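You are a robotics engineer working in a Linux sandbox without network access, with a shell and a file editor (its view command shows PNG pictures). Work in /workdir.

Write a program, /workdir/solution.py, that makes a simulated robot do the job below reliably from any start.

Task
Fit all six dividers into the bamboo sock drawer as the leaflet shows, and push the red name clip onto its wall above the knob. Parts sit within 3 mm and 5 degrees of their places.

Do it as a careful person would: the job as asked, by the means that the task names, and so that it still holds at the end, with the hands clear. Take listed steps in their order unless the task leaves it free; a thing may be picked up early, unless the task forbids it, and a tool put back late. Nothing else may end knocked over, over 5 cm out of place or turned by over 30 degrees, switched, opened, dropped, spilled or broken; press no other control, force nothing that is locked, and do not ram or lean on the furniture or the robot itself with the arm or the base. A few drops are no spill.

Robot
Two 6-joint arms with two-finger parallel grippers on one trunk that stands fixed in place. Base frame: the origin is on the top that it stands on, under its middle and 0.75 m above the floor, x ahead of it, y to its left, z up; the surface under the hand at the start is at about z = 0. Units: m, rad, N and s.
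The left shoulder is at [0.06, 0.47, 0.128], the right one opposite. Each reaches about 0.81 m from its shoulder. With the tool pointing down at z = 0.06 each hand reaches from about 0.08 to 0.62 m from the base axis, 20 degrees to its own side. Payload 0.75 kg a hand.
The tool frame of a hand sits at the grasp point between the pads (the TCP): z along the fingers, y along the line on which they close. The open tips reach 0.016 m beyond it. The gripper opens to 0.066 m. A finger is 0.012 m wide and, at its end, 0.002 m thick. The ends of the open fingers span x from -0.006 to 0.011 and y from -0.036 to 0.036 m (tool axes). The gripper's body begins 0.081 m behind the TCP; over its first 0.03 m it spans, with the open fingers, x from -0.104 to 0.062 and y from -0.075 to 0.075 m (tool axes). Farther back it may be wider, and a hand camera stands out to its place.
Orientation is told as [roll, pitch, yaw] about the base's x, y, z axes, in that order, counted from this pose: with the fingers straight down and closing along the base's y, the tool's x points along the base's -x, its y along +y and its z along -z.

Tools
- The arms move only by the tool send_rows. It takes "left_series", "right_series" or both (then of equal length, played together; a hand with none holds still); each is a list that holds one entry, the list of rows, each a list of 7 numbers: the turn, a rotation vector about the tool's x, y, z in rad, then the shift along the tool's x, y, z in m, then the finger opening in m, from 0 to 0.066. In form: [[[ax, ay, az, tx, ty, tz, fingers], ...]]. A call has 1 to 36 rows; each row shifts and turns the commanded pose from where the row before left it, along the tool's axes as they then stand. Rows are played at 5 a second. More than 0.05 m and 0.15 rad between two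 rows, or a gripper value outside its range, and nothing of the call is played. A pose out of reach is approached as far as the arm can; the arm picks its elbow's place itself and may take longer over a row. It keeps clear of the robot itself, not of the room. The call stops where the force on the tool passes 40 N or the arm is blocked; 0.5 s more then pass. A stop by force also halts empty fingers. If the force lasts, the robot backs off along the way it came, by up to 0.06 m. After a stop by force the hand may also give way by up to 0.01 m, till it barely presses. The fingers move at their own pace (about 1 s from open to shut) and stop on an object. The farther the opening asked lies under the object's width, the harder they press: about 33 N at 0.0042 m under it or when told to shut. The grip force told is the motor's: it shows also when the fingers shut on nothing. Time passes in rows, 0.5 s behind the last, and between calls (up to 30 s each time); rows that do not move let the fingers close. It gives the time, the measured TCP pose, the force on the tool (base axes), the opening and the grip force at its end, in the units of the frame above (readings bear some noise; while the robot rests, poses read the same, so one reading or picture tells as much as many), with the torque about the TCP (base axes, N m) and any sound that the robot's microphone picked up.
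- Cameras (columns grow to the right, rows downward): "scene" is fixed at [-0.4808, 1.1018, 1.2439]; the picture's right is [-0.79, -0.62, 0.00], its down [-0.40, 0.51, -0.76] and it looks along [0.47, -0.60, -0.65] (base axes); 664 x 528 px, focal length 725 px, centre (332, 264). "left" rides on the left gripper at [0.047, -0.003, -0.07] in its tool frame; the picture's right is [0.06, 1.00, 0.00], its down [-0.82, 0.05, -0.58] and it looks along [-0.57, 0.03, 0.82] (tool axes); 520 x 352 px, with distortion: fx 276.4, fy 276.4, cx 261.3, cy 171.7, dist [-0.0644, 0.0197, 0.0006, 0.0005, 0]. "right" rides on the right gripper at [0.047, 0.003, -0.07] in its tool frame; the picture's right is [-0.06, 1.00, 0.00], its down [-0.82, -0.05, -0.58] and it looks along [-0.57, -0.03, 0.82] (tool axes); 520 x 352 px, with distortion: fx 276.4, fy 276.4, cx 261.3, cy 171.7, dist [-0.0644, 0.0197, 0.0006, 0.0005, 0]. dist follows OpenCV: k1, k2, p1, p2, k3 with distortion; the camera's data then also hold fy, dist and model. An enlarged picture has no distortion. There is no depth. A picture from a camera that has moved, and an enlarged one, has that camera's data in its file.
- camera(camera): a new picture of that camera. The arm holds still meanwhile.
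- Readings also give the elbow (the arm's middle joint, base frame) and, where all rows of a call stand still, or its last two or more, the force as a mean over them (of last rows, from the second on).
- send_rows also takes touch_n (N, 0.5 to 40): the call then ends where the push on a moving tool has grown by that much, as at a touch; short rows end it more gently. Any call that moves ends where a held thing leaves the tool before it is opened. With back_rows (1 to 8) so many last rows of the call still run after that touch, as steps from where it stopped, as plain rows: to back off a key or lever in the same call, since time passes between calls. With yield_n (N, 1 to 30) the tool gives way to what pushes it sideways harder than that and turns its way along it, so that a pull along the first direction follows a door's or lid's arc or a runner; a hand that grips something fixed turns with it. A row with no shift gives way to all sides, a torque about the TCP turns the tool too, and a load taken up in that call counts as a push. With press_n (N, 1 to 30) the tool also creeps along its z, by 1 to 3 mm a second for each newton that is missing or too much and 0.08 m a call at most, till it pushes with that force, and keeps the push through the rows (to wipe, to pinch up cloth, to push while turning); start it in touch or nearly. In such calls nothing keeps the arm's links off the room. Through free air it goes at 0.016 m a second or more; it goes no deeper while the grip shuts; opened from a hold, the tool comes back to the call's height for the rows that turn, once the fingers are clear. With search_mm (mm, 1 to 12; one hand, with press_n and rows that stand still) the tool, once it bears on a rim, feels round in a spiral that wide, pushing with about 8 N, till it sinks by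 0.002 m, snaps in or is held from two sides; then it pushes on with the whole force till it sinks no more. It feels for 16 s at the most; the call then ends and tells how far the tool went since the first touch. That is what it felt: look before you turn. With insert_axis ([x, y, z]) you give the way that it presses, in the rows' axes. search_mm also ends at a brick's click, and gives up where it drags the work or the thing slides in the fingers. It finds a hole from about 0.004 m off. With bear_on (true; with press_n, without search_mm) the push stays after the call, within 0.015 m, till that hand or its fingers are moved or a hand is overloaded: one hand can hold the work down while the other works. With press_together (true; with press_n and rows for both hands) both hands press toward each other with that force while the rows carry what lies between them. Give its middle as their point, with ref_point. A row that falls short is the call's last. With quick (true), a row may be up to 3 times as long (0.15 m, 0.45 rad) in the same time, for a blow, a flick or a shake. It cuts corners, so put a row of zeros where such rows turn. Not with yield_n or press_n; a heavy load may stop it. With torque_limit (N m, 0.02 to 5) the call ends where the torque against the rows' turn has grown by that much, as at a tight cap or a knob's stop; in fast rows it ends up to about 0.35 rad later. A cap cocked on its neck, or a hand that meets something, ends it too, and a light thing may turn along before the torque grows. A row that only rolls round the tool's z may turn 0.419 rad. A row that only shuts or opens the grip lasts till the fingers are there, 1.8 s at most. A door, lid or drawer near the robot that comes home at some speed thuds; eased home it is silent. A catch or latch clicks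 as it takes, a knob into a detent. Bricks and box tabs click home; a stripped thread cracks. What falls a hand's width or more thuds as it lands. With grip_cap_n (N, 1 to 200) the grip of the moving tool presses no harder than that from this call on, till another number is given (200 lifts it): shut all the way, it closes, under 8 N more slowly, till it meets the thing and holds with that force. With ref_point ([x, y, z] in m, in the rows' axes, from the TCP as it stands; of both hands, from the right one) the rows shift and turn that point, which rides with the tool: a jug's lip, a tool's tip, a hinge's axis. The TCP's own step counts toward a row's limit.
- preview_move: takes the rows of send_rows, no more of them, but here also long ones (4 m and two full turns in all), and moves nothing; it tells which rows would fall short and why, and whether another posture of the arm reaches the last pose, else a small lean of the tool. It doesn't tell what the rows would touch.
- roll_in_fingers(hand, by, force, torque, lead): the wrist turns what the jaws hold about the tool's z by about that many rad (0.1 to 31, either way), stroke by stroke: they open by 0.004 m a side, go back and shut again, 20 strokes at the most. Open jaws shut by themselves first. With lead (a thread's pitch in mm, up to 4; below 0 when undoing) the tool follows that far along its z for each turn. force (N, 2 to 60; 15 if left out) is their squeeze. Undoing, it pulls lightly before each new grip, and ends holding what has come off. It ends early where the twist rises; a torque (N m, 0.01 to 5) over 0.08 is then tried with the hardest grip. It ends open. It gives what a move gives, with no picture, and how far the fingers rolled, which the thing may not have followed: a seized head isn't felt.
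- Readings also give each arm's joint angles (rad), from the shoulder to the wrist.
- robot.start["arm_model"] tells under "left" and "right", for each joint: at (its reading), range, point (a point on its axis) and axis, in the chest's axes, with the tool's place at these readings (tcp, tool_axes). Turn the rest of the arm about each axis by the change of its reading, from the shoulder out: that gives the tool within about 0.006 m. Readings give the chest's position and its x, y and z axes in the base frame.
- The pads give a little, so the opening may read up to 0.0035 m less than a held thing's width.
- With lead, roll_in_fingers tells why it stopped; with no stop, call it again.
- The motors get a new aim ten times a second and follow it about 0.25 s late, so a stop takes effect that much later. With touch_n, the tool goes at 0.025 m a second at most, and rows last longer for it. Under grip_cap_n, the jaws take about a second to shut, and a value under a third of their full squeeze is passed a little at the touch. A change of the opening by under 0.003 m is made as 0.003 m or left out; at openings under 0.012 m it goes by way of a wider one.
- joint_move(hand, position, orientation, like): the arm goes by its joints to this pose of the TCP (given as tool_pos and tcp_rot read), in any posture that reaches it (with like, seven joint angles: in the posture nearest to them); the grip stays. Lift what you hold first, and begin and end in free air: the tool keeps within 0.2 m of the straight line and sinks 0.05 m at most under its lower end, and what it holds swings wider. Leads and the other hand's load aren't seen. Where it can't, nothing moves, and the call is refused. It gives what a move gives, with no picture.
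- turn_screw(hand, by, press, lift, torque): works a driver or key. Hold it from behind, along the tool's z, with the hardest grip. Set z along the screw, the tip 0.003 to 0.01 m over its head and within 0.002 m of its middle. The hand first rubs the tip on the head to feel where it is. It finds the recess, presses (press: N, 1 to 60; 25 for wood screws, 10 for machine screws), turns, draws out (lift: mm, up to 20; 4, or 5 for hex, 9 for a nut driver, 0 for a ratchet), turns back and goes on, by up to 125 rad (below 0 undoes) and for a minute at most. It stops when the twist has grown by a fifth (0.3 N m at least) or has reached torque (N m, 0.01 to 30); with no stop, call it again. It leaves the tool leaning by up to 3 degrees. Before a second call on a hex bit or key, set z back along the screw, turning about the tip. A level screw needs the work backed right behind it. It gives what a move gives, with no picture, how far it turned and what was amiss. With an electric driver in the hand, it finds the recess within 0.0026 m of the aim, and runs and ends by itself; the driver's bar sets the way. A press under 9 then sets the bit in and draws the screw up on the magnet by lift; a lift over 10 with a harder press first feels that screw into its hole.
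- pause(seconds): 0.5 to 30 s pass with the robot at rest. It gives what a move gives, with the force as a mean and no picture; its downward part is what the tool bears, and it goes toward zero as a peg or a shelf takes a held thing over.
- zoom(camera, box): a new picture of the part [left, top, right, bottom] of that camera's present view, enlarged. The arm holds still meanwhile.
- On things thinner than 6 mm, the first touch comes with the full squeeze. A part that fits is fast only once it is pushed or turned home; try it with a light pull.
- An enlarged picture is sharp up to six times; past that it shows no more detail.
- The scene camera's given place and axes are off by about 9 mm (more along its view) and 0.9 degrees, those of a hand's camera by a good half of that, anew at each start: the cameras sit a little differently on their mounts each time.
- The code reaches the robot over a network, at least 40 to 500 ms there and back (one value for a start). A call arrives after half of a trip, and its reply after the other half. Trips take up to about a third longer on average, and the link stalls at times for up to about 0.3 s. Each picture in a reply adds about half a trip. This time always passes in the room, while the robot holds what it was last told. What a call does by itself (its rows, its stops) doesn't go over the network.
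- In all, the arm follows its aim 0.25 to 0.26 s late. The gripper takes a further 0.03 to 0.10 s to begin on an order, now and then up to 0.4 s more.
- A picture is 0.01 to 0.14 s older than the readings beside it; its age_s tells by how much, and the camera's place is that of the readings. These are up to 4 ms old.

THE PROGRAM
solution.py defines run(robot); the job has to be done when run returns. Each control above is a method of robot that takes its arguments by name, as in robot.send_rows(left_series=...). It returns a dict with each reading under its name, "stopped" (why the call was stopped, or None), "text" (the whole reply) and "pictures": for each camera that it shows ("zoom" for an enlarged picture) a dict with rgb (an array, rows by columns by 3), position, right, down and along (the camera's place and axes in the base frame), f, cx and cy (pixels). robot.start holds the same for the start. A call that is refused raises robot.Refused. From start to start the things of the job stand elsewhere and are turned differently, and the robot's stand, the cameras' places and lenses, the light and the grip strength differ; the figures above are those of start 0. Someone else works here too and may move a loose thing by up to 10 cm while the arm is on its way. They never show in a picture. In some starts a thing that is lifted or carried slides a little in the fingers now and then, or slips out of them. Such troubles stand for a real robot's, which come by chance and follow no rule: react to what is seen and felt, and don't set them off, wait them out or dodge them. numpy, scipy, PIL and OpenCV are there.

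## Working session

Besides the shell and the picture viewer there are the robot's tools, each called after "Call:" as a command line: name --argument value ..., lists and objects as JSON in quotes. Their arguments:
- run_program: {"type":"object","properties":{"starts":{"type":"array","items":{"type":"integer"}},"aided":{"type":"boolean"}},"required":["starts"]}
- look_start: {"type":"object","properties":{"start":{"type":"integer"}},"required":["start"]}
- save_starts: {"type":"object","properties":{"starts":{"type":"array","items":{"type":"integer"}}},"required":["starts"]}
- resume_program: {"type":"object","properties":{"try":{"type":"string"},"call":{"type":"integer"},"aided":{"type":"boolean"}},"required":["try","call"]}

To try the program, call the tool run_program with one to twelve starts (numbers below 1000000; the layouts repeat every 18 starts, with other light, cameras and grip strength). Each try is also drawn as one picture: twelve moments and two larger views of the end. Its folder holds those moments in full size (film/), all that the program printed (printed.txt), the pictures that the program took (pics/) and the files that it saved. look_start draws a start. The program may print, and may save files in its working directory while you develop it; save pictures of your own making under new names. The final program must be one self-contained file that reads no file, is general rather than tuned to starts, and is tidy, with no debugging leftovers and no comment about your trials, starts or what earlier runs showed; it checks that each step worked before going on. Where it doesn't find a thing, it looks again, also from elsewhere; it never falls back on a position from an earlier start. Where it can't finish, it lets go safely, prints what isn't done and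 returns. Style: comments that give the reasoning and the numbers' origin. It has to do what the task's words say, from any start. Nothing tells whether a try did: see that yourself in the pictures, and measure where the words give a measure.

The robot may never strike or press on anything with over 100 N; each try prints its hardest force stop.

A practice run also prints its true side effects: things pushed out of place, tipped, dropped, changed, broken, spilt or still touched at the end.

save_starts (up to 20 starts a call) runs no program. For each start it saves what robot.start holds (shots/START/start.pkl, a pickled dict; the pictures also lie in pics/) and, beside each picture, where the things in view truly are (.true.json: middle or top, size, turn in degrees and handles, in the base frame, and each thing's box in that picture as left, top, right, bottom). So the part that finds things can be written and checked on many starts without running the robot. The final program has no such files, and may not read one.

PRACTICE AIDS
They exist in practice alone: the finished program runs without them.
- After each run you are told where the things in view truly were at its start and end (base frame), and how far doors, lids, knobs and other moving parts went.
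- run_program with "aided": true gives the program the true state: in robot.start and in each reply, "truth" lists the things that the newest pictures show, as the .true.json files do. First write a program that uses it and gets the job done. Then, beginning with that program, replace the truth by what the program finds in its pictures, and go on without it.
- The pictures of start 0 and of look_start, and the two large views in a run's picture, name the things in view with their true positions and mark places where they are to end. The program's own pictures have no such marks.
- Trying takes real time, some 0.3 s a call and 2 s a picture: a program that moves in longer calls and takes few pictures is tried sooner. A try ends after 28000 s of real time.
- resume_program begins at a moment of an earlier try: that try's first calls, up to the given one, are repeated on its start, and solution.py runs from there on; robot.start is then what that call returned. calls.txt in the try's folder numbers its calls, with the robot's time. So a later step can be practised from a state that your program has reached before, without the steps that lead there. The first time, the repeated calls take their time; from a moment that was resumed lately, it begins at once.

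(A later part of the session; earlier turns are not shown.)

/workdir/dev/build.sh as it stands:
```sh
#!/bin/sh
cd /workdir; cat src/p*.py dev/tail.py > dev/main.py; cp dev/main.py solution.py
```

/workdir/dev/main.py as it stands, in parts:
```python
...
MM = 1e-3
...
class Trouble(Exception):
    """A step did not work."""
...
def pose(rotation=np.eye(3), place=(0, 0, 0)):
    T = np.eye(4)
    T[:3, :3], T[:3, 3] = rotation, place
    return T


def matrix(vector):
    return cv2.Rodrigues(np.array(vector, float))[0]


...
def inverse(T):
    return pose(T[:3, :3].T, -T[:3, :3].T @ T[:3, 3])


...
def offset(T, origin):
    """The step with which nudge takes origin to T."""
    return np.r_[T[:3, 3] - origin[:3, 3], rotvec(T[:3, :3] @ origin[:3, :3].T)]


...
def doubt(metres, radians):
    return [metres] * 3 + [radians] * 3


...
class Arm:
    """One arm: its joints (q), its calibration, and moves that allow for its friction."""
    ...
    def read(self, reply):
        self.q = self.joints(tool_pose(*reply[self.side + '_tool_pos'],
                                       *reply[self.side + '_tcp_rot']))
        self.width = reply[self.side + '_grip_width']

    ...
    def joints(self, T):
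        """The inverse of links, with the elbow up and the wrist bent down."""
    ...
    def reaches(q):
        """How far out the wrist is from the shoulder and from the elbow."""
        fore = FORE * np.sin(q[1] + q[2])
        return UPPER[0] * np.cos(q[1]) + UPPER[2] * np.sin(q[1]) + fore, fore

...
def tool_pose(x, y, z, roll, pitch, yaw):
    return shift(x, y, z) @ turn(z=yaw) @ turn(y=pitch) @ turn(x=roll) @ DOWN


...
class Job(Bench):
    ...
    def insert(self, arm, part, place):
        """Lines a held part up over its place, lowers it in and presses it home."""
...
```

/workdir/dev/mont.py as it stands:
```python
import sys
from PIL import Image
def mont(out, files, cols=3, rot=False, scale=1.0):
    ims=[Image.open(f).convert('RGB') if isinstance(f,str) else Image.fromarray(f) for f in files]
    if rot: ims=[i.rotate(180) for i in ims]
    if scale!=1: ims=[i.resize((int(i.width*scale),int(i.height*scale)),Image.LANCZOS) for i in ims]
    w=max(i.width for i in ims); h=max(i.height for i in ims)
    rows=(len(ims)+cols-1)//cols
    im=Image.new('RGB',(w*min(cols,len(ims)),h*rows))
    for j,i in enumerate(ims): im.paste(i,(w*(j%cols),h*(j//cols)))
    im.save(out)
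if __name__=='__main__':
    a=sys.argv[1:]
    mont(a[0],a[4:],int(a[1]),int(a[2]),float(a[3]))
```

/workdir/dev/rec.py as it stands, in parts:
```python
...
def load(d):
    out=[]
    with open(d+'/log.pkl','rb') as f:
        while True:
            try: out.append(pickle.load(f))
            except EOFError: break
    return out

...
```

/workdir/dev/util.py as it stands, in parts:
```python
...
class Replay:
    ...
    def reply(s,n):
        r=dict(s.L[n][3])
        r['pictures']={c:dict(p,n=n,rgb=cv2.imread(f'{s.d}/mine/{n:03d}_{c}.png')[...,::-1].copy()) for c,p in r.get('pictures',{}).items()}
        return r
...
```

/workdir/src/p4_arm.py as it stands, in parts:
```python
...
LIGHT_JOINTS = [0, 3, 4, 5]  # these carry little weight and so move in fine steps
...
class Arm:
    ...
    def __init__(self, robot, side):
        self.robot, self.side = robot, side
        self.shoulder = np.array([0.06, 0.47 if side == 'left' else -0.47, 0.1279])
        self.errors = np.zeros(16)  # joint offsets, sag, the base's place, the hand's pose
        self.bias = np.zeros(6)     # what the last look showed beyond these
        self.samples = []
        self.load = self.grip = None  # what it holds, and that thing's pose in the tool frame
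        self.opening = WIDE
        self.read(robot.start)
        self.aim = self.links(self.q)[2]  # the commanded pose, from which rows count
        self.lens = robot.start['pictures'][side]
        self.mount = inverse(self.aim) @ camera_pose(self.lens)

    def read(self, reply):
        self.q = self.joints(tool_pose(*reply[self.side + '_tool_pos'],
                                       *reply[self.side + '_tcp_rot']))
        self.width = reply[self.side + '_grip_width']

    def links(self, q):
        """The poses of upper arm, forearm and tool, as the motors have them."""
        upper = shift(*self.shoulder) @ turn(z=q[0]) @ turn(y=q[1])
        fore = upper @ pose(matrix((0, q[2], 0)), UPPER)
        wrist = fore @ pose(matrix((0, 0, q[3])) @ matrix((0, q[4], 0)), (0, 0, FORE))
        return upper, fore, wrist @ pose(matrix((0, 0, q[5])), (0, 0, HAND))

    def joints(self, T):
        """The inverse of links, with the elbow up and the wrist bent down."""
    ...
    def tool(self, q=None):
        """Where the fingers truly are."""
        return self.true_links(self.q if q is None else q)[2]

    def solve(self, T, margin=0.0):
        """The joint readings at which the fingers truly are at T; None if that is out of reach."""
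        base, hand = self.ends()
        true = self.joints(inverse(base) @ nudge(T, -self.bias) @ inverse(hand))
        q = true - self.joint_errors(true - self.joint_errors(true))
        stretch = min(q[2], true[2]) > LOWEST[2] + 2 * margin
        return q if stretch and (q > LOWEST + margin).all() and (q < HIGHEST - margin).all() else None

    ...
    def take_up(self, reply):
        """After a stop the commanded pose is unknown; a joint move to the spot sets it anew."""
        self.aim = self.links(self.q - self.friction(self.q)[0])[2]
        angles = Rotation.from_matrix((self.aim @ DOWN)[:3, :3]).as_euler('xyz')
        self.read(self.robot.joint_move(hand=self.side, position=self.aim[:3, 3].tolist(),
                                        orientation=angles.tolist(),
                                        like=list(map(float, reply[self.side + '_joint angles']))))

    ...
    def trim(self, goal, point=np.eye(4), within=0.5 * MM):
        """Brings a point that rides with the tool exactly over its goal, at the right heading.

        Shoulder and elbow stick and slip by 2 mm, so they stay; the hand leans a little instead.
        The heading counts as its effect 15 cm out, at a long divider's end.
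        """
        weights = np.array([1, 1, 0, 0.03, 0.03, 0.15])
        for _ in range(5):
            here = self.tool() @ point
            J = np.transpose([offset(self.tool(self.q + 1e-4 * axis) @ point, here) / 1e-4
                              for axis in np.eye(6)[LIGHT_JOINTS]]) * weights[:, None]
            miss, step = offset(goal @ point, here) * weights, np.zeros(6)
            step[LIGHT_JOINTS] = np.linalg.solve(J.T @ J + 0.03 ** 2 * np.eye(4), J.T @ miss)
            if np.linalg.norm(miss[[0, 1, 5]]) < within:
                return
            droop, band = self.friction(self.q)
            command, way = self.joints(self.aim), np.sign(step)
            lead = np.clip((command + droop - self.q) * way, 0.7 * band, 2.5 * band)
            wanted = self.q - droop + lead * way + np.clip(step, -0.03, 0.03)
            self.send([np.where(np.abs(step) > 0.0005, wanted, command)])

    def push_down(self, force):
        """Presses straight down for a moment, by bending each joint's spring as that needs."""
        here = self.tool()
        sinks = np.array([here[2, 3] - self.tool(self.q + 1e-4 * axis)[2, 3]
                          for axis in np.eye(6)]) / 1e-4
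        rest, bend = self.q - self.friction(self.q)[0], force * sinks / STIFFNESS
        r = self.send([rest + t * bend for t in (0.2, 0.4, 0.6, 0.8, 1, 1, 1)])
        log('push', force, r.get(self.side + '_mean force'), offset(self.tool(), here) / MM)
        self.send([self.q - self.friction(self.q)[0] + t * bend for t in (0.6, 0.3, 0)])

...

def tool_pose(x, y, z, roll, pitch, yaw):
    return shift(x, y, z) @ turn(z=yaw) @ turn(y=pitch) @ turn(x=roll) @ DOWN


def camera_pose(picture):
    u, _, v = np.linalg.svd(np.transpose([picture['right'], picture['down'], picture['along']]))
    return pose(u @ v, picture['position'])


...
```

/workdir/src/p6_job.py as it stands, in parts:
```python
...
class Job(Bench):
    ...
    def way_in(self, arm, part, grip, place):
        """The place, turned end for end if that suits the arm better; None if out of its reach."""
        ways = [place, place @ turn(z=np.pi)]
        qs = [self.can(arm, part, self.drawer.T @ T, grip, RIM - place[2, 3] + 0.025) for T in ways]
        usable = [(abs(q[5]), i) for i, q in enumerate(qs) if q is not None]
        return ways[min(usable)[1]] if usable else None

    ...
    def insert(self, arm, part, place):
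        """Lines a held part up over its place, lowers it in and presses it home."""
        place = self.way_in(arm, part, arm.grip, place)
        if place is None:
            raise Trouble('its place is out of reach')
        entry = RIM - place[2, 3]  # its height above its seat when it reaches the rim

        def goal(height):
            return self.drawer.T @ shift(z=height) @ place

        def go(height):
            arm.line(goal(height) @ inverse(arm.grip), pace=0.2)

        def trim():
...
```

Call:
run_program --starts '[0,7]' --aided true

```text
start 0: the program ran to its end; ended at 259 s after 180 calls; force stops 0; side effects: long divider is still touched; picture: runs/009_start0/film.png
truly, at the start (base frame, m): bamboo sock drawer middle [0.397, 0.11, 0.045], turned -90.0 degrees; long divider middle [0.392, 0.39, 0.038], turned 0.0 degrees; long divider middle [0.392, 0.335, 0.038], turned 0.0 degrees; short divider middle [0.352, -0.115, 0.038], turned 0.0 degrees; short divider middle [0.352, -0.16, 0.038], turned 0.0 degrees; short divider middle [0.352, -0.205, 0.038], turned 0.0 degrees; short divider middle [0.352, -0.25, 0.038], turned 0.0 degrees; red name clip middle [0.433, 0.49, 0.022], turned -99.0 degrees; grey work board middle [0.392, 0.11, 0.01], turned -90.0 degrees; sock drawer leaflet middle [0.704, 0.11, 0.133], turned -90.0 degrees
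truly, at the end (base frame, m): bamboo sock drawer middle [0.397, 0.11, 0.045], turned -90.0 degrees; long divider middle [0.392, 0.39, 0.038], turned 0.0 degrees; long divider middle [0.44, 0.11, 0.138], turned -90.0 degrees; short divider middle [0.352, -0.115, 0.038], turned 0.0 degrees; short divider middle [0.352, -0.16, 0.038], turned 0.0 degrees; short divider middle [0.352, -0.205, 0.038], turned 0.0 degrees; short divider middle [0.352, -0.25, 0.038], turned 0.0 degrees; red name clip middle [0.433, 0.49, 0.022], turned -99.0 degrees; grey work board middle [0.392, 0.11, 0.01], turned -90.0 degrees; sock drawer leaflet middle [0.704, 0.11, 0.133], turned -90.0 degrees
truly, parts that move: spray bottle trigger turns from 0 (shut) to 20 (open) degrees: -0 at the start, -0 to -0 on the way, -0 at the end; base tier front snap bead slides from 0 (shut) to 4 (open) mm: 0 at the start, 0 to 0 on the way, 0 at the end; base tier door frame turns from 0 (shut) to 90 (open) degrees: 90 at the start, 90 to 90 on the way, 90 at the end; base tier right door turns from 0 (shut) to 150 (open) degrees: 0 at the start, 0 to 0 on the way, 0 at the end; base tier left door turns from 0 (shut) to 150 (open) degrees: 0 at the start, 0 to 0 on the way, 0 at the end; base tier left side panel turns from 0 (shut) to 90 (open) degrees: 90 at the start, 90 to 90 on the way, 90 at the end
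Traceback (most recent call last):
  File "solution.py", line 1518, in run
    _run(LOG[1])
    ~~~~^^^^^^^^
  File "solution.py", line 1501, in run
    job.work()
    ~~~~~~~~^^
  File "solution.py", line 1487, in work
    self.fit_part(part, place)
    ~~~~~~~~~~~~~^^^^^^^^^^^^^
  File "solution.py", line 1467, in fit_part
    self.insert(arm, part, place)
    ~~~~~~~~~~~^^^^^^^^^^^^^^^^^^
  File "solution.py", line 1446, in insert
    raise Trouble('it does not go in')
<run_path>.Trouble: it does not go in

start 7: the program ran to its end; ended at 106 s after 43 calls; force stops 0; side effects: long divider is still touched; picture: runs/009_start7/film.png
truly, at the start (base frame, m): bamboo sock drawer middle [0.395, 0.058, 0.045], turned -5.0 degrees; long divider middle [0.392, 0.39, 0.038], turned 0.0 degrees; long divider middle [0.392, 0.335, 0.038], turned 0.0 degrees; short divider middle [0.352, -0.115, 0.038], turned 0.0 degrees; short divider middle [0.352, -0.16, 0.038], turned 0.0 degrees; short divider middle [0.352, -0.205, 0.038], turned 0.0 degrees; short divider middle [0.352, -0.25, 0.038], turned 0.0 degrees; red name clip middle [0.451, 0.463, 0.022], turned 138.0 degrees; grey work board middle [0.392, 0.11, 0.01], turned -90.0 degrees; sock drawer leaflet middle [0.704, 0.11, 0.133], turned -90.0 degrees
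truly, at the end (base frame, m): bamboo sock drawer middle [0.395, 0.058, 0.045], turned -5.0 degrees; long divider middle [0.392, 0.39, 0.038], turned 0.0 degrees; long divider middle [0.392, 0.334, 0.134], turned 0.0 degrees; short divider middle [0.352, -0.115, 0.038], turned 0.0 degrees; short divider middle [0.352, -0.16, 0.038], turned 0.0 degrees; short divider middle [0.352, -0.205, 0.038], turned 0.0 degrees; short divider middle [0.352, -0.25, 0.038], turned 0.0 degrees; red name clip middle [0.451, 0.463, 0.022], turned 138.0 degrees; base tier left door middle [0.331, 0.587, 0.121], turned to 0.0 degrees (shut 0.0, open 150.0); base tier front snap bead middle [0.44, 0.589, 0.217], slid to 0.0 (shut 0.0, open 0.004); base tier door frame middle [0.44, 0.587, 0.096], turned to 90.0 degrees (shut 0.0, open 90.0); grey work board middle [0.392, 0.11, 0.01], turned -90.0 degrees; base tier right door middle [0.549, 0.587, 0.121], turned to 0.0 degrees (shut 0.0, open 150.0); sock drawer leaflet middle [0.704, 0.11, 0.133], turned -90.0 degrees
truly, parts that move: spray bottle trigger turns from 0 (shut) to 20 (open) degrees: -0 at the start, -0 to -0 on the way, -0 at the end; base tier front snap bead slides from 0 (shut) to 4 (open) mm: 0 at the start, 0 to 0 on the way, 0 at the end; base tier door frame turns from 0 (shut) to 90 (open) degrees: 90 at the start, 90 to 90 on the way, 90 at the end; base tier left door turns from 0 (shut) to 150 (open) degrees: 0 at the start, 0 to 0 on the way, 0 at the end; base tier right door turns from 0 (shut) to 150 (open) degrees: 0 at the start, 0 to 0 on the way, 0 at the end; base tier left side panel turns from 0 (shut) to 90 (open) degrees: 90 at the start, 90 to 90 on the way, 90 at the end
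Traceback (most recent call last):
  File "solution.py", line 1518, in run
    _run(LOG[1])
    ~~~~^^^^^^^^
  File "solution.py", line 1501, in run
    job.work()
    ~~~~~~~~^^
  File "solution.py", line 1487, in work
    self.fit_part(part, place)
    ~~~~~~~~~~~~~^^^^^^^^^^^^^
  File "solution.py", line 1467, in fit_part
    self.insert(arm, part, place)
    ~~~~~~~~~~~^^^^^^^^^^^^^^^^^^
  File "solution.py", line 1408, in insert
    raise Trouble('its place is out of reach')
<run_path>.Trouble: its place is out of reach
```

```bash
cd /workdir; for s in 0 7; do sed -n '/knob/,$p' runs/009_start$s/log.txt | head -70; done
```

```text
[34|22] knob 0.6 shares [0.83, 0.95, 0.84, 0.9, 0.89, 0.88, 0.73, 0.76, 0.55]
[34|22] === part 0.16 [  0. -32.  12.]
[34|22] grip left [0. 0. 0.] [ 0.  0. 52.]
[34|22] travel left 1 [381.6 335.7 120.7]
[37|23] look [0.74] [0.68, 0.7]
[37|23]   bias left [ 0.8 -0.1 -0.6  3.   0.2  1.2]
[40|23] at grip [ -0.2  -0.5   5.8 -13.7  -4.2   1.4]
[41|23] width 4.2
[42|23] travel left 1 [429.  112.4 163.3]
[43|23] travel right 3 [276.2   7.  276.1]
[47|24] look [0.75, 0.8] [0.81, 0.75, 0.83]
[47|24]   bias left [-0.2  0.5 -0.4 -0.3  2.   1.9]
[47|24]   bias right [-0.4 -0.3  0.8 -0.7  0.   0. ]
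[47|24] ends [ 1.3  0.6 31.7  1.2  2.6 38.3] grip [ -0.8   0.8   0.2 -10.8  -2.7  -3.3]
[56|25] look [0.8, 0.81] [0.85, 0.8, 0.81]
[56|25]   bias left [-0.5  0.2 -0.  -2.4  1.7 -0.1]
[56|25]   bias right [ 0.1 -0.7  1.7  2.4 -1.6 -0.2]
[56|25] ends [ 0.9 -0.1 14.9  0.9 -1.7 17.6] grip [ -1.    0.9   0.4 -12.7  -2.6  -2.6]
[64|26] look [0.8, 0.82] [0.85, 0.81, 0.81]
[64|26]   bias left [-0.9  0.9  0.  -0.7  4.   1. ]
[64|26]   bias right [ 0.5 -1.   2.4  3.6 -1.1 -0.2]
[64|26] ends [-2.8 -2.1 16.2 -2.8  1.1 16.9] grip [ -1.1   0.9   0.3 -12.9  -2.   -2.7]
[71|26] look [0.8, 0.81] [0.85, 0.8, 0.82]
[71|26]   bias left [-0.8  0.3 -0.3 -1.   1.5  0.5]
[71|26]   bias right [ 0.8 -1.3  2.8  4.8 -0.7  0.1]
[71|27] ends [ 0.3  0.9 14.5  0.3  0.1 17.5] grip [ -1.1   0.8   0.3 -12.6  -2.9  -2.4]
[91|27] look [0.8, 0.78] [0.85, 0.77, 0.8]
[91|27]   bias left [-0.8  0.5  0.2 -1.5  3.   0.7]
[91|27]   bias right [ 0.8 -1.8  4.1  7.3  1.  -0.3]
[91|28] ends [ 1.   1.4 -1.2  1.   1.9  1.7] grip [ -0.9   0.8   0.4 -11.4  -0.7  -2.8]
[95|28] look [0.75, 0.81] [0.83, 0.75, 0.81]
[95|28]   bias left [-0.6  0.5  0.3 -0.7 -0.1  1. ]
[95|28]   bias right [ 0.2 -1.5  3.8  6.6 -1.8 -0.2]
[95|28] ends [-0.2  0.2 23.6 -0.2  1.  26.7] grip [ -1.1   0.8   0.6 -10.6  -2.5  -3.6]
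[104|29] look [0.79, 0.8] [0.85, 0.78, 0.79]
[104|29]   bias left [-0.8  0.2  0.3 -2.   0.9 -0.1]
[104|29]   bias right [ 0.6 -1.4  4.3  7.3 -0.9 -0.8]
[104|29] ends [-0.5 -0.5 11.8 -0.5  0.6 13.3] grip [ -0.9   0.8   0.4 -10.5  -0.7  -3.6]
[122|30] look [0.81, 0.77] [0.86, 0.78, 0.8]
[122|30]   bias left [-0.9  0.6  0.2 -1.8  3.1 -0.1]
[122|30]   bias right [ 0.4 -2.   5.1  8.1  0.7 -0.8]
[122|31] ends [ 0.2  0.7 -1.3  0.2  2.3  1.9] grip [ -1.    0.7   0.4 -10.6  -1.6  -2.1]
[126|31] look [0.75, 0.83] [0.83, 0.75, 0.85]
[126|31]   bias left [-1.   0.3  0.1 -0.6  1.1  1.1]
[126|31]   bias right [ 0.2 -1.3  5.1  6.8 -0.6 -1. ]
[126|32] ends [ 1.   1.2 26.6  0.9  1.6 30.5] grip [-0.9  0.7  0.2 -9.  -1.2 -3. ]
[135|32] look [0.8, 0.8] [0.85, 0.79, 0.81]
[135|32]   bias left [-1.   0.2  0.1 -1.7  0.5  1. ]
[135|32]   bias right [ 0.4 -1.4  4.9  7.6 -0.9 -1. ]
[135|32] ends [-0.2 -1.2 12.7 -0.2 -2.3 13.6] grip [ -0.9   0.7   0.3 -10.   -0.8  -3. ]
[141|33] look [0.8, 0.78] [0.84, 0.8, 0.8]
[141|33]   bias left [-0.8  0.4  0.1 -1.5  1.4  0.2]
[141|33]   bias right [ 0.6 -1.5  5.3  7.5 -0.6 -0.5]
[141|33] ends [-0.3 -0.2 12.  -0.3 -0.2 13.9] grip [ -1.    0.8   0.2 -10.4  -0.4  -3.3]
[148|34] look [0.81, 0.77] [0.86, 0.77, 0.79]
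[148|34]   bias left [-0.6  0.5  0.5 -1.7  1.5  1.8]
[148|34]   bias right [ 0.  -2.1  5.8  8.3  1.  -1.4]
[148|34] ends [ 0.5  0.3 -2.6  0.5  1.6  0.1] grip [ -1.    0.8   0.4 -10.9   0.1  -3. ]
[152|35] look [0.76, 0.8] [0.83, 0.75, 0.83]
[152|35]   bias left [-1.   0.7  0.2 -0.5  2.   0.9]
[152|35]   bias right [-0.2 -1.3  5.   7.2 -2.  -0.9]
[152|35] ends [ 0.4  0.7 24.1  0.4  0.4 28.3] grip [ -0.9   0.8   0.4 -10.3  -1.9  -3.2]
[159|36] look [0.79, 0.81] [0.85, 0.79, 0.81]
[159|36]   bias left [-1.1  0.4  0.2 -0.5  1.1  1.1]
[159|36]   bias right [ 0.6 -1.6  5.4  7.7 -0.7  0.2]
[159|36] ends [ 0.4  0.2 13.1  0.4 -0.5 16.9] grip [ -1.    0.8   0.2 -11.7  -2.5  -1.9]
[179|37] look [0.8, 0.76] [0.85, 0.76, 0.8]
[179|37]   bias left [-0.9  0.6  0.3 -0.8  2.5 -0.3]
[179|37]   bias right [-0.2 -2.2  6.   8.5  0.4 -1.2]
[179|37] ends [ 0.4  0.5 -1.2  0.4  1.   0.9] grip [ -1.1   0.7   0.4 -10.5  -0.9  -1.7]
[34|22] knob 0.89 shares [0.8, 0.96, 0.9, 0.93, 0.94, 0.94, 0.76, 0.78, 0.68]
[34|22] === part 0.16 [  0. -32.  12.]
[34|22] grip left [0. 0. 0.] [ 0.  0. 52.]
[34|22] travel left 1 [392.  324.3 120.5]
[37|22] look [0.73] [0.78, 0.7]
[37|22]   bias left [ 0.4 -0.7 -0.4  0.2 -0.7  1.9]
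[41|22] at grip [  0.3  -0.5   5.1 -18.5  -9.6   1.8]
[42|22] width 4.1
[43|22] Traceback (most recent call last):
  File "solution.py", line 1518, in run
    _run(LOG[1])
    ~~~~^^^^^^^^
  File "solution.py", line 1501, in run
    job.work()
    ~~~~~~~~^^
  File "solution.py", line 1487, in work
    self.fit_part(part, place)
    ~~~~~~~~~~~~~^^^^^^^^^^^^^
  File "solution.py", line 1467, in fit_part
    self.insert(arm, part, place)
    ~~~~~~~~~~~^^^^^^^^^^^^^^^^^^
  File "solution.py", line 1408, in insert
    raise Trouble('its place is out of reach')
<run_path>.Trouble: its place is out of reach
```

```bash
cd /workdir; cat > dev/t10.py <<'E'
from util import *
np.set_printoptions(precision=1)
def moves(d,side):
    L=rec.load('runs/'+d)
    class R: start=L[0][3]
    a=Arm(R,side); C=a.aim; out=[]
    for n,name,kw,r in L[1:]:
        if 'refused' in r: continue
        if name=='joint_move' and kw['hand']==side: C=tool_pose(*kw['position'],*kw['orientation']); a.read(r)
        if name=='send_rows' and side+'_series' in kw:
            cs=[]
            for row in kw[side+'_series'][0]: C=C@pose(matrix(row[:3]),row[3:6]); cs.append(a.joints(C))
            q0=a.q; a.read(r); out.append((n,q0,np.array(cs),a.q,a.width))
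    return a,out
if __name__=='__main__':
  for d in sys.argv[1:]:
    for side in ('left','right'):
        a,M=moves(d,side); M=[m for m in M if len(m[2])>5]
        if len(M)<5: continue
        s=''
        for j in range(6):
            way=np.array([np.sign(m[2][-2,j]-m[2][-1,j]) for m in M]); y=np.array([m[3][j]-m[2][-2,j] for m in M])*1000
            A=np.c_[np.ones(len(M)),-way]
            if j in(1,2): A=np.c_[A,[a.reaches(m[3])[j-1]-(.45,.3)[j-1] for m in M]]
            k=np.linalg.lstsq(A,y,rcond=None)[0]; s+=f'{k} {(A@k-y).std():.1f} | '
        print(d,side,len(M),s)
E
python dev/t10.py 006_start{2,3,4} 008_start{0,4,7,17} 009_start0; python - <<'E'
import sys; sys.path.insert(0,'/workdir/dev')
from t10 import *
a,M=moves('009_start0','left')
for n,q0,cs,q,w in M[:44]: print(n,len(cs),'dq',(q-q0)*1000,'q-c',(q-cs[-2 if len(cs)>2 else -1])*1000,round(a.reaches(q)[0],2),w)
E
```

```text
006_start2 left 20 [-0.6  2.3] 2.0 | [22.1 15.7 51.3] 5.6 | [   2.     8.9 -236.5] 3.1 | [0.2 2.5] 1.8 | [2.4 3.7] 2.8 | [-0.7  2.9] 2.8 | 
006_start3 left 20 [0.8 1.8] 1.7 | [22.7 16.  64.8] 3.7 | [   4.6   10.7 -265.1] 5.2 | [-0.4  2.6] 2.5 | [-0.8  4.6] 3.4 | [0.6 4. ] 3.1 | 
006_start4 left 20 [0.3 2.1] 1.6 | [21.4 19.7 56. ] 3.6 | [ 8.5  9.  51.6] 3.5 | [-0.8  2.6] 1.8 | [-0.4  4. ] 3.0 | [-0.2  3.3] 3.3 | 
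008_start0 left 6 [ 4.  -3.8] 4.2 | [ 3.7 18.8 64.9] 6.7 | [  4.    6.2 355.9] 3.6 | [-3.6 -6.7] 4.3 | [2.2 2.8] 1.6 | [3. 1.] 6.6 | 
008_start0 right 6 [-2.1  1.5] 6.6 | [ 1.9 13.6 19.6] 1.2 | [  4.7   2.9 160.5] 2.0 | [-1.2  1. ] 9.0 | [0.5 5.1] 3.4 | [0.3 1.8] 9.8 | 
008_start4 left 6 [ 4.  -4.3] 4.0 | [ 1.6 18.8 37.1] 7.0 | [   8.4    7.9 1035.5] 3.2 | [-3.4 -8.1] 3.5 | [-2.7  2.8] 4.6 | [ 4.3 -2.3] 8.1 | 
008_start4 right 6 [-2.   1.7] 7.6 | [ 4.5 18.5 50.2] 3.5 | [   2.3    7.  -137.9] 3.6 | [-0.4 -0.6] 9.9 | [1.6 3.1] 2.4 | [-0.6  2.6] 9.7 | 
008_start7 left 6 [ 3.2 -2.9] 3.5 | [ 3.5 19.2 64.8] 5.7 | [  4.4   7.3 941.4] 2.8 | [-4.1 -5.9] 4.4 | [2.3 1.7] 2.3 | [ 3.3 -1.3] 5.6 | 
008_start7 right 6 [-3.  -0.7] 4.6 | [ 7.8 19.4 72.3] 2.9 | [ 2.8  5.5 11.1] 4.0 | [ 4.1 -0.2] 3.8 | [2.7 2.2] 3.5 | [-3.3  0.7] 4.9 | 
008_start17 left 6 [ 4.8 -1.9] 3.9 | [ 0.7 16.9 44.6] 5.7 | [   9.7    7.4 1161. ] 3.4 | [-7.3 -3.7] 5.6 | [0.1 2.8] 2.3 | [ 5.5 -0.3] 4.6 | 
008_start17 right 6 [5.1 4.6] 3.6 | [14.9 15.6 46.3] 4.7 | [  0.6   5.1 -84.5] 2.3 | [-12.6   3.6] 6.7 | [2.5 4.8] 2.2 | [8.2 2.5] 6.9 | 
009_start0 left 30 [ 5.1 -0.1] 2.7 | [ 7.5 14.7 72.5] 4.1 | [  -1.8    9.  -216. ] 5.8 | [-6.8 -2.3] 3.2 | [3.3 4.5] 3.4 | [1.1 1.2] 4.0 | 
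009_start0 right 7 [ 0.2 -0.9] 5.2 | [ 4.6 17.3 45.2] 2.3 | [ 5.5  6.3 72.4] 1.7 | [-1.5 -2.4] 6.8 | [0.8 5.6] 0.2 | [ 2.4 -2.6] 6.8 | 
5 13 dq [-454.8  -67.8  257.1  327.7 -393.5 -787.9] q-c [-1.3 21.  -4.6  7.1  3.2 -2. ] 0.4 0.0659
9 21 dq [ 728.   252.5 -515.9 -337.5  438.5 -248.7] q-c [ 1.5 -8.3  5.3 -6.3  1.   1.6] 0.46 0.0659
14 24 dq [ 476.5 -467.   478.8  -20.1   93.1 1779.3] q-c [ 10.6  16.8  -1.2 -11.   -3.8   8.1] 0.33 0.0659
19 36 dq [-212.4  482.7 -429.3  -77.3 -122.9 2075.1] q-c [ 11.2 -10.4  12.7  -9.8   3.4  -2.9] 0.47 0.0659
20 1 dq [-0.6 -0.6  1.6  0.8 -4.5 -0.3] q-c [  7.3   7.6   5.3 -11.5  -5.1   1.1] 0.47 0.0659
25 18 dq [ 155.3 -597.3  801.3 -299.  -330.  -572.9] q-c [ 11.4  13.3   0.2 -10.2   3.6  14.6] 0.3 0.0659
30 25 dq [ -849.3  -450.4   481.8   726.1  -195.6 -2293. ] q-c [ 5.5 -0.7 -2.5 -1.6 -0.9  2.4] 0.16 0.0659
35 14 dq [ 641.3  718.  -507.4 -280.1   79.7  515.1] q-c [  0.8 -14.3  13.4  -5.6  -4.6   0.8] 0.36 0.0659
38 2 dq [-0.6 -0.9  0.5  0.8 -1.4 -0.9] q-c [ 3.7  0.5  4.9 -7.3 -2.   4.2] 0.36 0.031
39 12 dq [   9.1   76.9  115.9  -16.6 -194.5   19. ] q-c [  2.  -13.4  -5.3 -10.5   3.9   6. ] 0.36 0.031
40 1 dq [-0.8 -0.3  0.5  0.   7.4 -0.6] q-c [  5.8   2.    4.2 -10.5  -3.4  11.4] 0.36 0.031
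41 2 dq [-0.9 -0.2 -0.4  1.2  3.3 -1.4] q-c [ 4.9  1.7  3.8 -9.3 -0.1 10. ] 0.36 0.0042
42 14 dq [   5.9 -121.2 -182.3   -9.   289.3    1.1] q-c [  5.9  19.   14.7 -12.7  -5.    8.8] 0.36 0.0042
43 33 dq [-375.   611.1 -957.8   17.   339.9 1193.6] q-c [ 5.6 -4.9  0.4 -5.7  3.  -4.2] 0.52 0.0042
48 11 dq [  1.7   4.2  60.2  -3.6 -54.1   8.3] q-c [  6.4  -4.6 -13.3  -8.    6.3  -1.5] 0.53 0.0042
49 1 dq [-0.2  1.5 -2.   5.2 15.3 -1.6] q-c [ 4.1 17.  -6.3 -2.6  4.1  2.7] 0.53 0.0042
50 1 dq [-1.1 -0.7 -0.6 -4.3 -0.  -1.4] q-c [ 5.3 16.3 -6.9 -2.   9.1  2.3] 0.53 0.0042
51 1 dq [-0.7  1.3 -3.9  1.4  1.2 -0.5] q-c [  5.3  17.6 -10.7  -3.1  14.7  -4.7] 0.53 0.0042
52 1 dq [-1.2 -2.7  4.1  2.9 -4.4  3. ] q-c [ 4.  14.9 -6.6 -2.   7.9 -3. ] 0.53 0.0042
53 1 dq [-0.4  1.9 -4.4 -1.4  3.9 -0.4] q-c [  3.6  16.8 -11.   -3.4  13.1   4.5] 0.53 0.0042
57 1 dq [ 3.4 -0.4 -0.3  2.  -1.2 -7.3] q-c [ -1.   16.5 -11.4  -2.3  11.9   0. ] 0.53 0.0042
58 1 dq [ 0.8 -0.1 -0.4 -1.2  8.8  4.8] q-c [  5.3  16.4 -11.8  -3.5   4.5  -1.9] 0.53 0.0042
59 1 dq [-0.6  0.6 -1.  -0.6  1.   3.4] q-c [  6.9  16.9 -12.8  -4.1  12.2   1.5] 0.53 0.0042
60 1 dq [ -2.5  -1.7   3.1   0.5 -12.   -1.5] q-c [ 5.6 15.3 -9.7 -3.6  4.9  4.8] 0.53 0.0042
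61 1 dq [ 3.5  0.2  0.5  0.6  7.4 -8.4] q-c [ 0.4 15.5 -9.2 -3.   2.3 -1.4] 0.53 0.0042
65 1 dq [ 0.3  0.4 -1.8 -0.7 -6.5  3.2] q-c [  6.2  15.9 -11.1  -4.3   4.8  -6.4] 0.53 0.0042
66 1 dq [-3.4 -0.3  2.6  1.5 -1.   3.7] q-c [ 6.1 15.6 -8.5 -2.8  3.8 -6.7] 0.53 0.0042
67 1 dq [-2.2 -0.3  1.1  1.4 -2.3 -0.1] q-c [ 3.9 15.3 -7.3 -1.4  3.3 -6.8] 0.53 0.0042
68 1 dq [ 3.2  0.2 -1.1 -2.8  0.8  3. ] q-c [-0.5 15.5 -8.5 -0.3  4.6 -3.8] 0.53 0.0042
72 4 dq [  0.7  -0.7 -19.3  -2.2  15.2  -3.9] q-c [ 1.2 -8.5  6.9 -2.6  0.   3.7] 0.52 0.0042
73 1 dq [ 0.3 -0.1  0.9 -1.4  0.6  1.1] q-c [ 3.2 11.5 -1.2 -5.4 -6.9 -3. ] 0.52 0.0042
74 1 dq [-0.1  0.5 -6.2  5.1 17.8 -0.2] q-c [ 3.2 12.  -7.4 -2.2  7.4 -3.2] 0.52 0.0042
75 1 dq [ -0.4   2.1  -3.6  -2.2 -10.6   2.3] q-c [  4.2  14.1 -11.1   0.5   5.5  -0.9] 0.53 0.0042
76 1 dq [ 0.6 -1.4  1.5 -1.3  8.4  0.5] q-c [ 4.8 12.7 -9.5 -0.8  0.8  5.6] 0.52 0.0042
77 1 dq [-0.2  0.1  0.5 -1.6  3.9 -8.4] q-c [ 5.4 12.9 -9.1 -3.9 11.4 -0.5] 0.52 0.0042
78 8 dq [  0.2   1.1  19.6  -0.1 -33.7   6.5] q-c [  5.1  -4.8 -14.2  -6.5   8.8  -3.1] 0.53 0.0042
79 1 dq [-0.9  0.3 -0.7  2.3 13.8 -0.6] q-c [ 2.1 15.6 -5.8 -3.6  4.3  0.6] 0.53 0.0042
80 1 dq [ 0.5  0.2 -1.3  1.4  1.1  0.7] q-c [ 2.6 15.8 -7.1 -2.9 11.7  1.4] 0.53 0.0042
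81 1 dq [-0.2 -0.3 -0.3 -2.9 -5.  -1.5] q-c [ 3.5 15.5 -7.4 -5.8 11.3  2.6] 0.53 0.0042
82 8 dq [  0.6   5.6  12.2   1.3 -22.    0.1] q-c [  5.2   2.  -19.4  -4.4  10.8  -0. ] 0.53 0.0042
83 1 dq [-0.3 -2.1  5.4 -1.3  8.  -0.5] q-c [ 3.2 20.1 -4.9 -4.  -3.7 -4. ] 0.53 0.0042
84 1 dq [-0.6 -0.1 -0.4  2.9  0.4  3.7] q-c [ 3.4 20.  -5.4 -2.7  6.8 -1.5] 0.53 0.0042
85 1 dq [ 0.7 -0.9  1.4 -4.4 -4.6 -4.7] q-c [ 4.1 19.1 -3.9 -2.1  5.9  1. ] 0.53 0.0042
86 1 dq [-0.6  0.7 -1.2  2.8 -3.8  1.6] q-c [ 4.1 19.7 -5.1 -2.   2.1 -3.7] 0.53 0.0042
```

```bash
cd /workdir; python - <<'E'
p='src/p4_arm.py'; s=open(p).read()
a=s.index("        self.read(robot.start)"); b=s.index("    def links(self")
s=s[:a]+'''        self.read(robot.start)
        self.lens = robot.start['pictures'][side]
        self.mount = inverse(self.links(self.q)[2]) @ camera_pose(self.lens)
        self.take_up(robot.start)

    def read(self, reply):
        """Joint angles come in steps of 0.1 degree; the tool's pose, as read, refines them."""
        q = np.delete(reply[self.side + '_joint angles'], 2)  # the third of the seven is fixed
        if self.side == 'left':
            q *= (-1, 1, 1, -1, 1, -1)
        T = tool_pose(*reply[self.side + '_tool_pos'], *reply[self.side + '_tcp_rot'])
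        weights = 0.0005 / np.array(doubt(0.1 * MM, 0.0005))
        J = jacobian(lambda angles: self.links(angles)[2], q) * weights[:, None]
        miss = offset(T, self.links(q)[2]) * weights
        self.q = q + np.linalg.solve(J.T @ J + np.eye(6), J.T @ miss)
        self.width = reply[self.side + '_grip_width']

'''+s[b:]
s=s.replace('"""After a stop the commanded pose is unknown; a joint move to the spot sets it anew."""','''"""Rows count from the commanded pose (aim), which no reading tells. At the start and
        after a stop, a joint move to the spot sets it."""''')
s=s.replace('''            here = self.tool() @ point
            J = np.transpose([offset(self.tool(self.q + 1e-4 * axis) @ point, here) / 1e-4
                              for axis in np.eye(6)[LIGHT_JOINTS]]) * weights[:, None]
            miss, step = offset(goal @ point, here) * weights, np.zeros(6)
''','''            J = jacobian(lambda q: self.tool(q) @ point, self.q)[:, LIGHT_JOINTS] * weights[:, None]
            miss, step = offset(goal @ point, self.tool() @ point) * weights, np.zeros(6)
''')
s=s.replace('''        sinks = np.array([here[2, 3] - self.tool(self.q + 1e-4 * axis)[2, 3]
                          for axis in np.eye(6)]) / 1e-4
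''','''        sinks = -jacobian(self.tool, self.q)[2]
''')
s=s.replace('''def tool_pose(''','''def jacobian(place, q):
    here = place(q)
    return np.transpose([offset(place(q + 1e-4 * axis), here) / 1e-4 for axis in np.eye(6)])


def tool_pose(''')
open(p,'w').write(s)
p='src/p6_job.py'; s=open(p).read()
s=s.replace('''        place = self.way_in(arm, part, arm.grip, place)
        if place is None:
            raise Trouble('its place is out of reach')
''','').replace("        self.insert(arm, part, place)","        self.insert(arm, part, self.way_in(arm, part, grip, place))")
open(p,'w').write(s)
p='dev/t10.py'; s=open(p).read()
s=s.replace("class R: start=L[0][3]","class R: start=L[0][3]; joint_move=lambda **k: L[0][3]")
open(p,'w').write(s)
E
sh dev/build.sh; python dev/t10.py 006_start{2,3,4};  python - <<'E'
import sys; sys.path.insert(0,'/workdir/dev')
from t10 import *
for side in('left','right'):
  a,M=moves('009_start0',side); L=rec.load('runs/009_start0')
  D=np.array([q-np.delete(L[n][3][side+'_joint angles'],2)*((-1,1,1,-1,1,-1) if side=='left' else 1) for n,q0,cs,q,w in M])*1000; print(D.mean(0),D.std(0),abs(D).max(0))
  D=np.array([offset(a.links(q)[2],tool_pose(*L[n][3][side+'_tool_pos'],*L[n][3][side+'_tcp_rot'])) for n,q0,cs,q,w in M])*1000; print(D.mean(0),D.std(0),abs(D).max(0))
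E
```

```text
006_start2 left 20 [-0.3  2.1] 2.1 | [22.  15.8 50.6] 5.4 | [   2.2    9.4 -251. ] 3.2 | [-0.3  2.9] 2.0 | [2.3 3.9] 2.9 | [0.  3.1] 3.0 | 
006_start3 left 20 [1.1 1.8] 1.7 | [22.9 16.3 67.3] 3.9 | [   3.8   10.6 -337.9] 4.7 | [-0.8  2.6] 2.5 | [-0.4  4.5] 3.0 | [1.2 4.1] 2.9 | 
006_start4 left 20 [0.5 2. ] 1.6 | [21.2 19.9 57.2] 3.7 | [ 8.7  9.1 18.1] 3.2 | [-1.3  2.6] 1.8 | [-0.7  3.9] 2.6 | [0.6 3.3] 3.3 | 
[ 0.2 -0.1 -0.2 -0.2 -0.2 -0.4] [0.4 0.5 0.4 0.5 0.4 0.4] [1.2 1.3 1.  1.6 1.2 1.3]
[ 0.   0.   0.   0.2 -0.  -0.4] [0.1 0.1 0.  0.5 0.5 0.4] [0.2 0.2 0.1 1.3 1.4 1.3]
[-0.3  0.1 -0.1  0.   0.1  0.2] [0.6 0.4 0.4 0.7 0.4 0.5] [1.3 0.7 0.9 1.5 0.7 0.8]
[ 0.  -0.  -0.  -0.1 -0.1  0.3] [0.1 0.1 0.  0.7 0.5 0.8] [0.2 0.2 0.1 1.5 0.8 1.7]
```

Call:
run_program --starts '[0]' --aided true

```text
start 0: the program ran to its end; ended at 247 s after 134 calls; force stops 0; side effects: long divider is still touched; picture: runs/010_start0/film.png
truly, at the start (base frame, m): bamboo sock drawer middle [0.397, 0.11, 0.045], turned -90.0 degrees; long divider middle [0.392, 0.39, 0.038], turned 0.0 degrees; long divider middle [0.392, 0.335, 0.038], turned 0.0 degrees; short divider middle [0.352, -0.115, 0.038], turned 0.0 degrees; short divider middle [0.352, -0.16, 0.038], turned 0.0 degrees; short divider middle [0.352, -0.205, 0.038], turned 0.0 degrees; short divider middle [0.352, -0.25, 0.038], turned 0.0 degrees; red name clip middle [0.433, 0.49, 0.022], turned -99.0 degrees; grey work board middle [0.392, 0.11, 0.01], turned -90.0 degrees; sock drawer leaflet middle [0.704, 0.11, 0.133], turned -90.0 degrees
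truly, at the end (base frame, m): bamboo sock drawer middle [0.397, 0.11, 0.045], turned -90.0 degrees; long divider middle [0.375, 0.111, 0.05], turned 90.0 degrees; long divider middle [0.439, 0.111, 0.05], turned -90.0 degrees; short divider middle [0.352, -0.115, 0.038], turned 0.0 degrees; short divider middle [0.352, -0.16, 0.038], turned 0.0 degrees; short divider middle [0.352, -0.205, 0.038], turned 0.0 degrees; short divider middle [0.352, -0.25, 0.038], turned 0.0 degrees; red name clip middle [0.433, 0.49, 0.022], turned -99.0 degrees; grey work board middle [0.392, 0.11, 0.01], turned -90.0 degrees; sock drawer leaflet middle [0.704, 0.11, 0.133], turned -90.0 degrees
truly, parts that move: spray bottle trigger turns from 0 (shut) to 20 (open) degrees: -0 at the start, -0 to -0 on the way, -0 at the end; base tier front snap bead slides from 0 (shut) to 4 (open) mm: 0 at the start, 0 to 0 on the way, 0 at the end; base tier door frame turns from 0 (shut) to 90 (open) degrees: 90 at the start, 90 to 90 on the way, 90 at the end; base tier right door turns from 0 (shut) to 150 (open) degrees: 0 at the start, 0 to 0 on the way, 0 at the end; base tier left door turns from 0 (shut) to 150 (open) degrees: 0 at the start, 0 to 0 on the way, 0 at the end; base tier left side panel turns from 0 (shut) to 90 (open) degrees: 90 at the start, 90 to 90 on the way, 90 at the end
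tion.py", line 1508, in run
    job.work()
    ~~~~~~~~^^
  File "solution.py", line 1494, in work
    self.fit_part(part, place)
    ~~~~~~~~~~~~~^^^^^^^^^^^^^
  File "solution.py", line 1474, in fit_part
    self.insert(arm, part, self.way_in(arm, part, grip, place))
    ~~~~~~~~~~~^^^^^^^^^^^^^^^^^^^^^^^^^^^^^^^^^^^^^^^^^^^^^^^^
  File "solution.py", line 1458, in insert
    if measure()[:, 2].max() < 1 * MM - entry:
       ~~~~~~~^^
  File "solution.py", line 1430, in measure
    raise Trouble('it is not to be seen over the drawer')
<run_path>.Trouble: it is not to be seen over the drawer
```

```bash
cd /workdir; sed -n '/knob/,$p' runs/010_start0/log.txt | grep -v bias | head -120; python dev/t10.py 010_start0
```

```text
[36|25] knob 0.63 shares [0.82, 0.95, 0.83, 0.9, 0.88, 0.87, 0.71, 0.76, 0.55]
[36|25] === part 0.16 [  0. -32.  12.]
[36|25] grip left [0. 0. 0.] [ 0.  0. 52.]
[36|25] travel left 1 [381.6 335.9 120.5]
[39|26] look [0.79] [0.82, 0.69]
[42|26] at grip [-0.2 -0.1  0.1 -3.2  3.7  4. ]
[43|26] width 4.2
[44|26] travel left 1 [429.7 110.3 157.7]
[45|26] travel right 3 [275.7   5.7 265.7]
[49|27] look [0.76, 0.83] [0.82, 0.77, 0.84]
[49|27] ends [-1.1  1.4 26.9 -1.1  2.  26.3] grip [ 1.4  0.6 -2.7 -8.6 -0.4 -2.7]
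[58|28] look [0.78, 0.84] [0.85, 0.77, 0.82]
[58|28] ends [-0.4  1.6  8.3 -0.5 -1.1  7.3] grip [  1.4   0.7  -2.9 -10.5   0.6  -2.8]
[66|28] look [0.78, 0.83] [0.85, 0.77, 0.82]
[66|29] ends [-0.5 -0.   7.7 -0.5  0.3  7.3] grip [  1.3   0.7  -2.8 -10.8   1.6  -2.6]
[76|29] look [0.79, 0.83] [0.85, 0.74, 0.83]
[76|30] ends [-1.3  0.5 -6.5 -1.3  0.2 -7.2] grip [  1.3   0.8  -2.5 -14.5   0.9  -1.3]
[79|30] push 8 [1.92, -2.45, 5.79] [ 0.1  0.5 -0.   0.1  0.3  0.4]
[83|30] look [0.75, 0.66] [0.84, 0.62, 0.68]
[83|32] refind [0.62, 0.62, 0.56, 0.6, 0.53] [ 0.   0.1  0.  -4.2 -1.1 -1.8]
[83|33] again [0.75, 0.61] [0.84, 0.61, 0.68]
[83|33] ends [ -0.6   0.9 -60.3  -0.6  -1.  -57.5] grip [  0.8   0.2  -3.3 -10.5  -9.8   5.1]
[84|33] push 16 [4.7, -5.1, 16.3] [ 0.   0.3 -0.1  0.  -1.1  0.1]
[88|33] look [0.76, 0.61] [0.84, 0.64, 0.68]
[88|36] refind [0.59, 0.59, 0.6, 0.52, 0.59] [ -0.3  -1.    0.5 -11.4  -0.1  -5.6]
[88|36] again [0.76, 0.61] [0.84, 0.64, 0.68]
[88|36] ends [ -0.2   1.  -61.2  -0.3  -2.8 -55.4] grip [  0.1  -0.2  -4.   -8.5 -19.3  10.7]
[89|36] push 26 [5.32, -5.99, 22.95] [-0.3  0.3  0.1 -1.2 -2.1 -1.1]
[93|37] look [0.76, 0.59] [0.84, 0.61, 0.67]
[93|39] refind [0.6, 0.6, 0.6, 0.6, 0.47] [-0.  -0.3  0.2 -3.1 -2.5 -2.4]
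[93|39] again [0.76, 0.6] [0.84, 0.62, 0.67]
[93|39] ends [  0.1   1.4 -61.6   0.   -4.3 -54.5] grip [ -0.3  -0.1  -4.2 -10.9 -21.1  12.5]
[99|40] look [0.77, 0.67] [0.84, 0.85, 0.68]
[99|45] refind [0.69, 0.62, 0.61, 0.69, 0.62] [ 1.   1.3 -1.5 18.3  4.1 14.6]
[99|45] again [0.77, 0.67] [0.84, 0.86, 0.69]
[99|45] ends [ -1.3  -0.3 -59.7  -1.3  -0.5 -59.3] grip [ -0.3  -0.1  -4.2 -10.9 -21.1  12.5]
[99|45] === part 0.16 [ 0. 32. 12.]
[99|46] grip left [0. 0. 0.] [ 0.  0. 52.]
[99|46] travel left 1 [379.1 391.3 120.1]
[102|46] look [0.76] [0.66, 0.7]
[106|46] at grip [ 0.4  0.1  0.6 -1.7 -2.7  1.9]
[107|46] width 4.2
[108|46] travel left 1 [363.8 111.7 159. ]
[109|46] travel right 1 [251.6  22.  310.6]
[113|47] look [0.81, 0.79] [0.83, 0.74, 0.86]
[113|48] ends [-2.3  1.6 27.8 -2.3  1.6 25.9] grip [ 0.8  0.6 -1.2 -7.5  2.5 -2.8]
[117|49] look [0.8, 0.76] [0.82, 0.73, 0.87]
[117|49] ends [-0.6 -0.1  6.  -0.6  0.1  3.8] grip [ 0.7  0.7 -1.  -8.9  5.1 -2.8]
[127|50] look [0.81, 0.69] [0.81, 0.73, 0.83]
[127|50] ends [-0.6  0.  -7.3 -0.6  0.1 -9.5] grip [ 0.7  0.6 -1.  -9.4  6.  -3.2]
[130|50] push 8 [3.1, -4.52, 9.16] [-0.   0.2 -0.1 -0.4 -0.4  0.1]
[134|51] look [0.78, 0.49] [0.76, 0.61, 0.73]
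[134|54] refind [0.5, 0.5, 0.52, 0.49, 0.49] [-0.1 -0.8 -0.2 -2.8  1.1  0.7]
[134|54] again [0.78, 0.52] [0.76, 0.61, 0.74]
[134|54] Traceback (most recent call last):
  File "solution.py", line 1525, in run
    _run(LOG[1])
    ~~~~^^^^^^^^
  File "solution.py", line 1508, in run
    job.work()
    ~~~~~~~~^^
  File "solution.py", line 1494, in work
    self.fit_part(part, place)
    ~~~~~~~~~~~~~^^^^^^^^^^^^^
  File "solution.py", line 1474, in fit_part
    self.insert(arm, part, self.way_in(arm, part, grip, place))
    ~~~~~~~~~~~^^^^^^^^^^^^^^^^^^^^^^^^^^^^^^^^^^^^^^^^^^^^^^^^
  File "solution.py", line 1458, in insert
    if measure()[:, 2].max() < 1 * MM - entry:
       ~~~~~~~^^
  File "solution.py", line 1430, in measure
    raise Trouble('it is not to be seen over the drawer')
<run_path>.Trouble: it is not to be seen over the drawer

010_start0 left 27 [0.6 1.9] 1.7 | [15.4 13.3  1.1] 11.8 | [  1.2   8.7 -56.9] 6.6 | [1.1 2.6] 2.2 | [2.3 3.6] 3.2 | [1.1 2.2] 2.8 | 
010_start0 right 8 [-0.9  3.4] 1.7 | [20.9 16.4 63.9] 2.3 | [  7.    5.3 183. ] 2.1 | [0.7 4.1] 2.8 | [1.3 2.1] 3.1 | [-1.2  4.5] 3.1 | 
```

```bash
cd /workdir; python dev/mont.py pics/m.png 1 0 1 runs/010_start0/looks/{093,134}.jpg
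```

```text
(no output)
```

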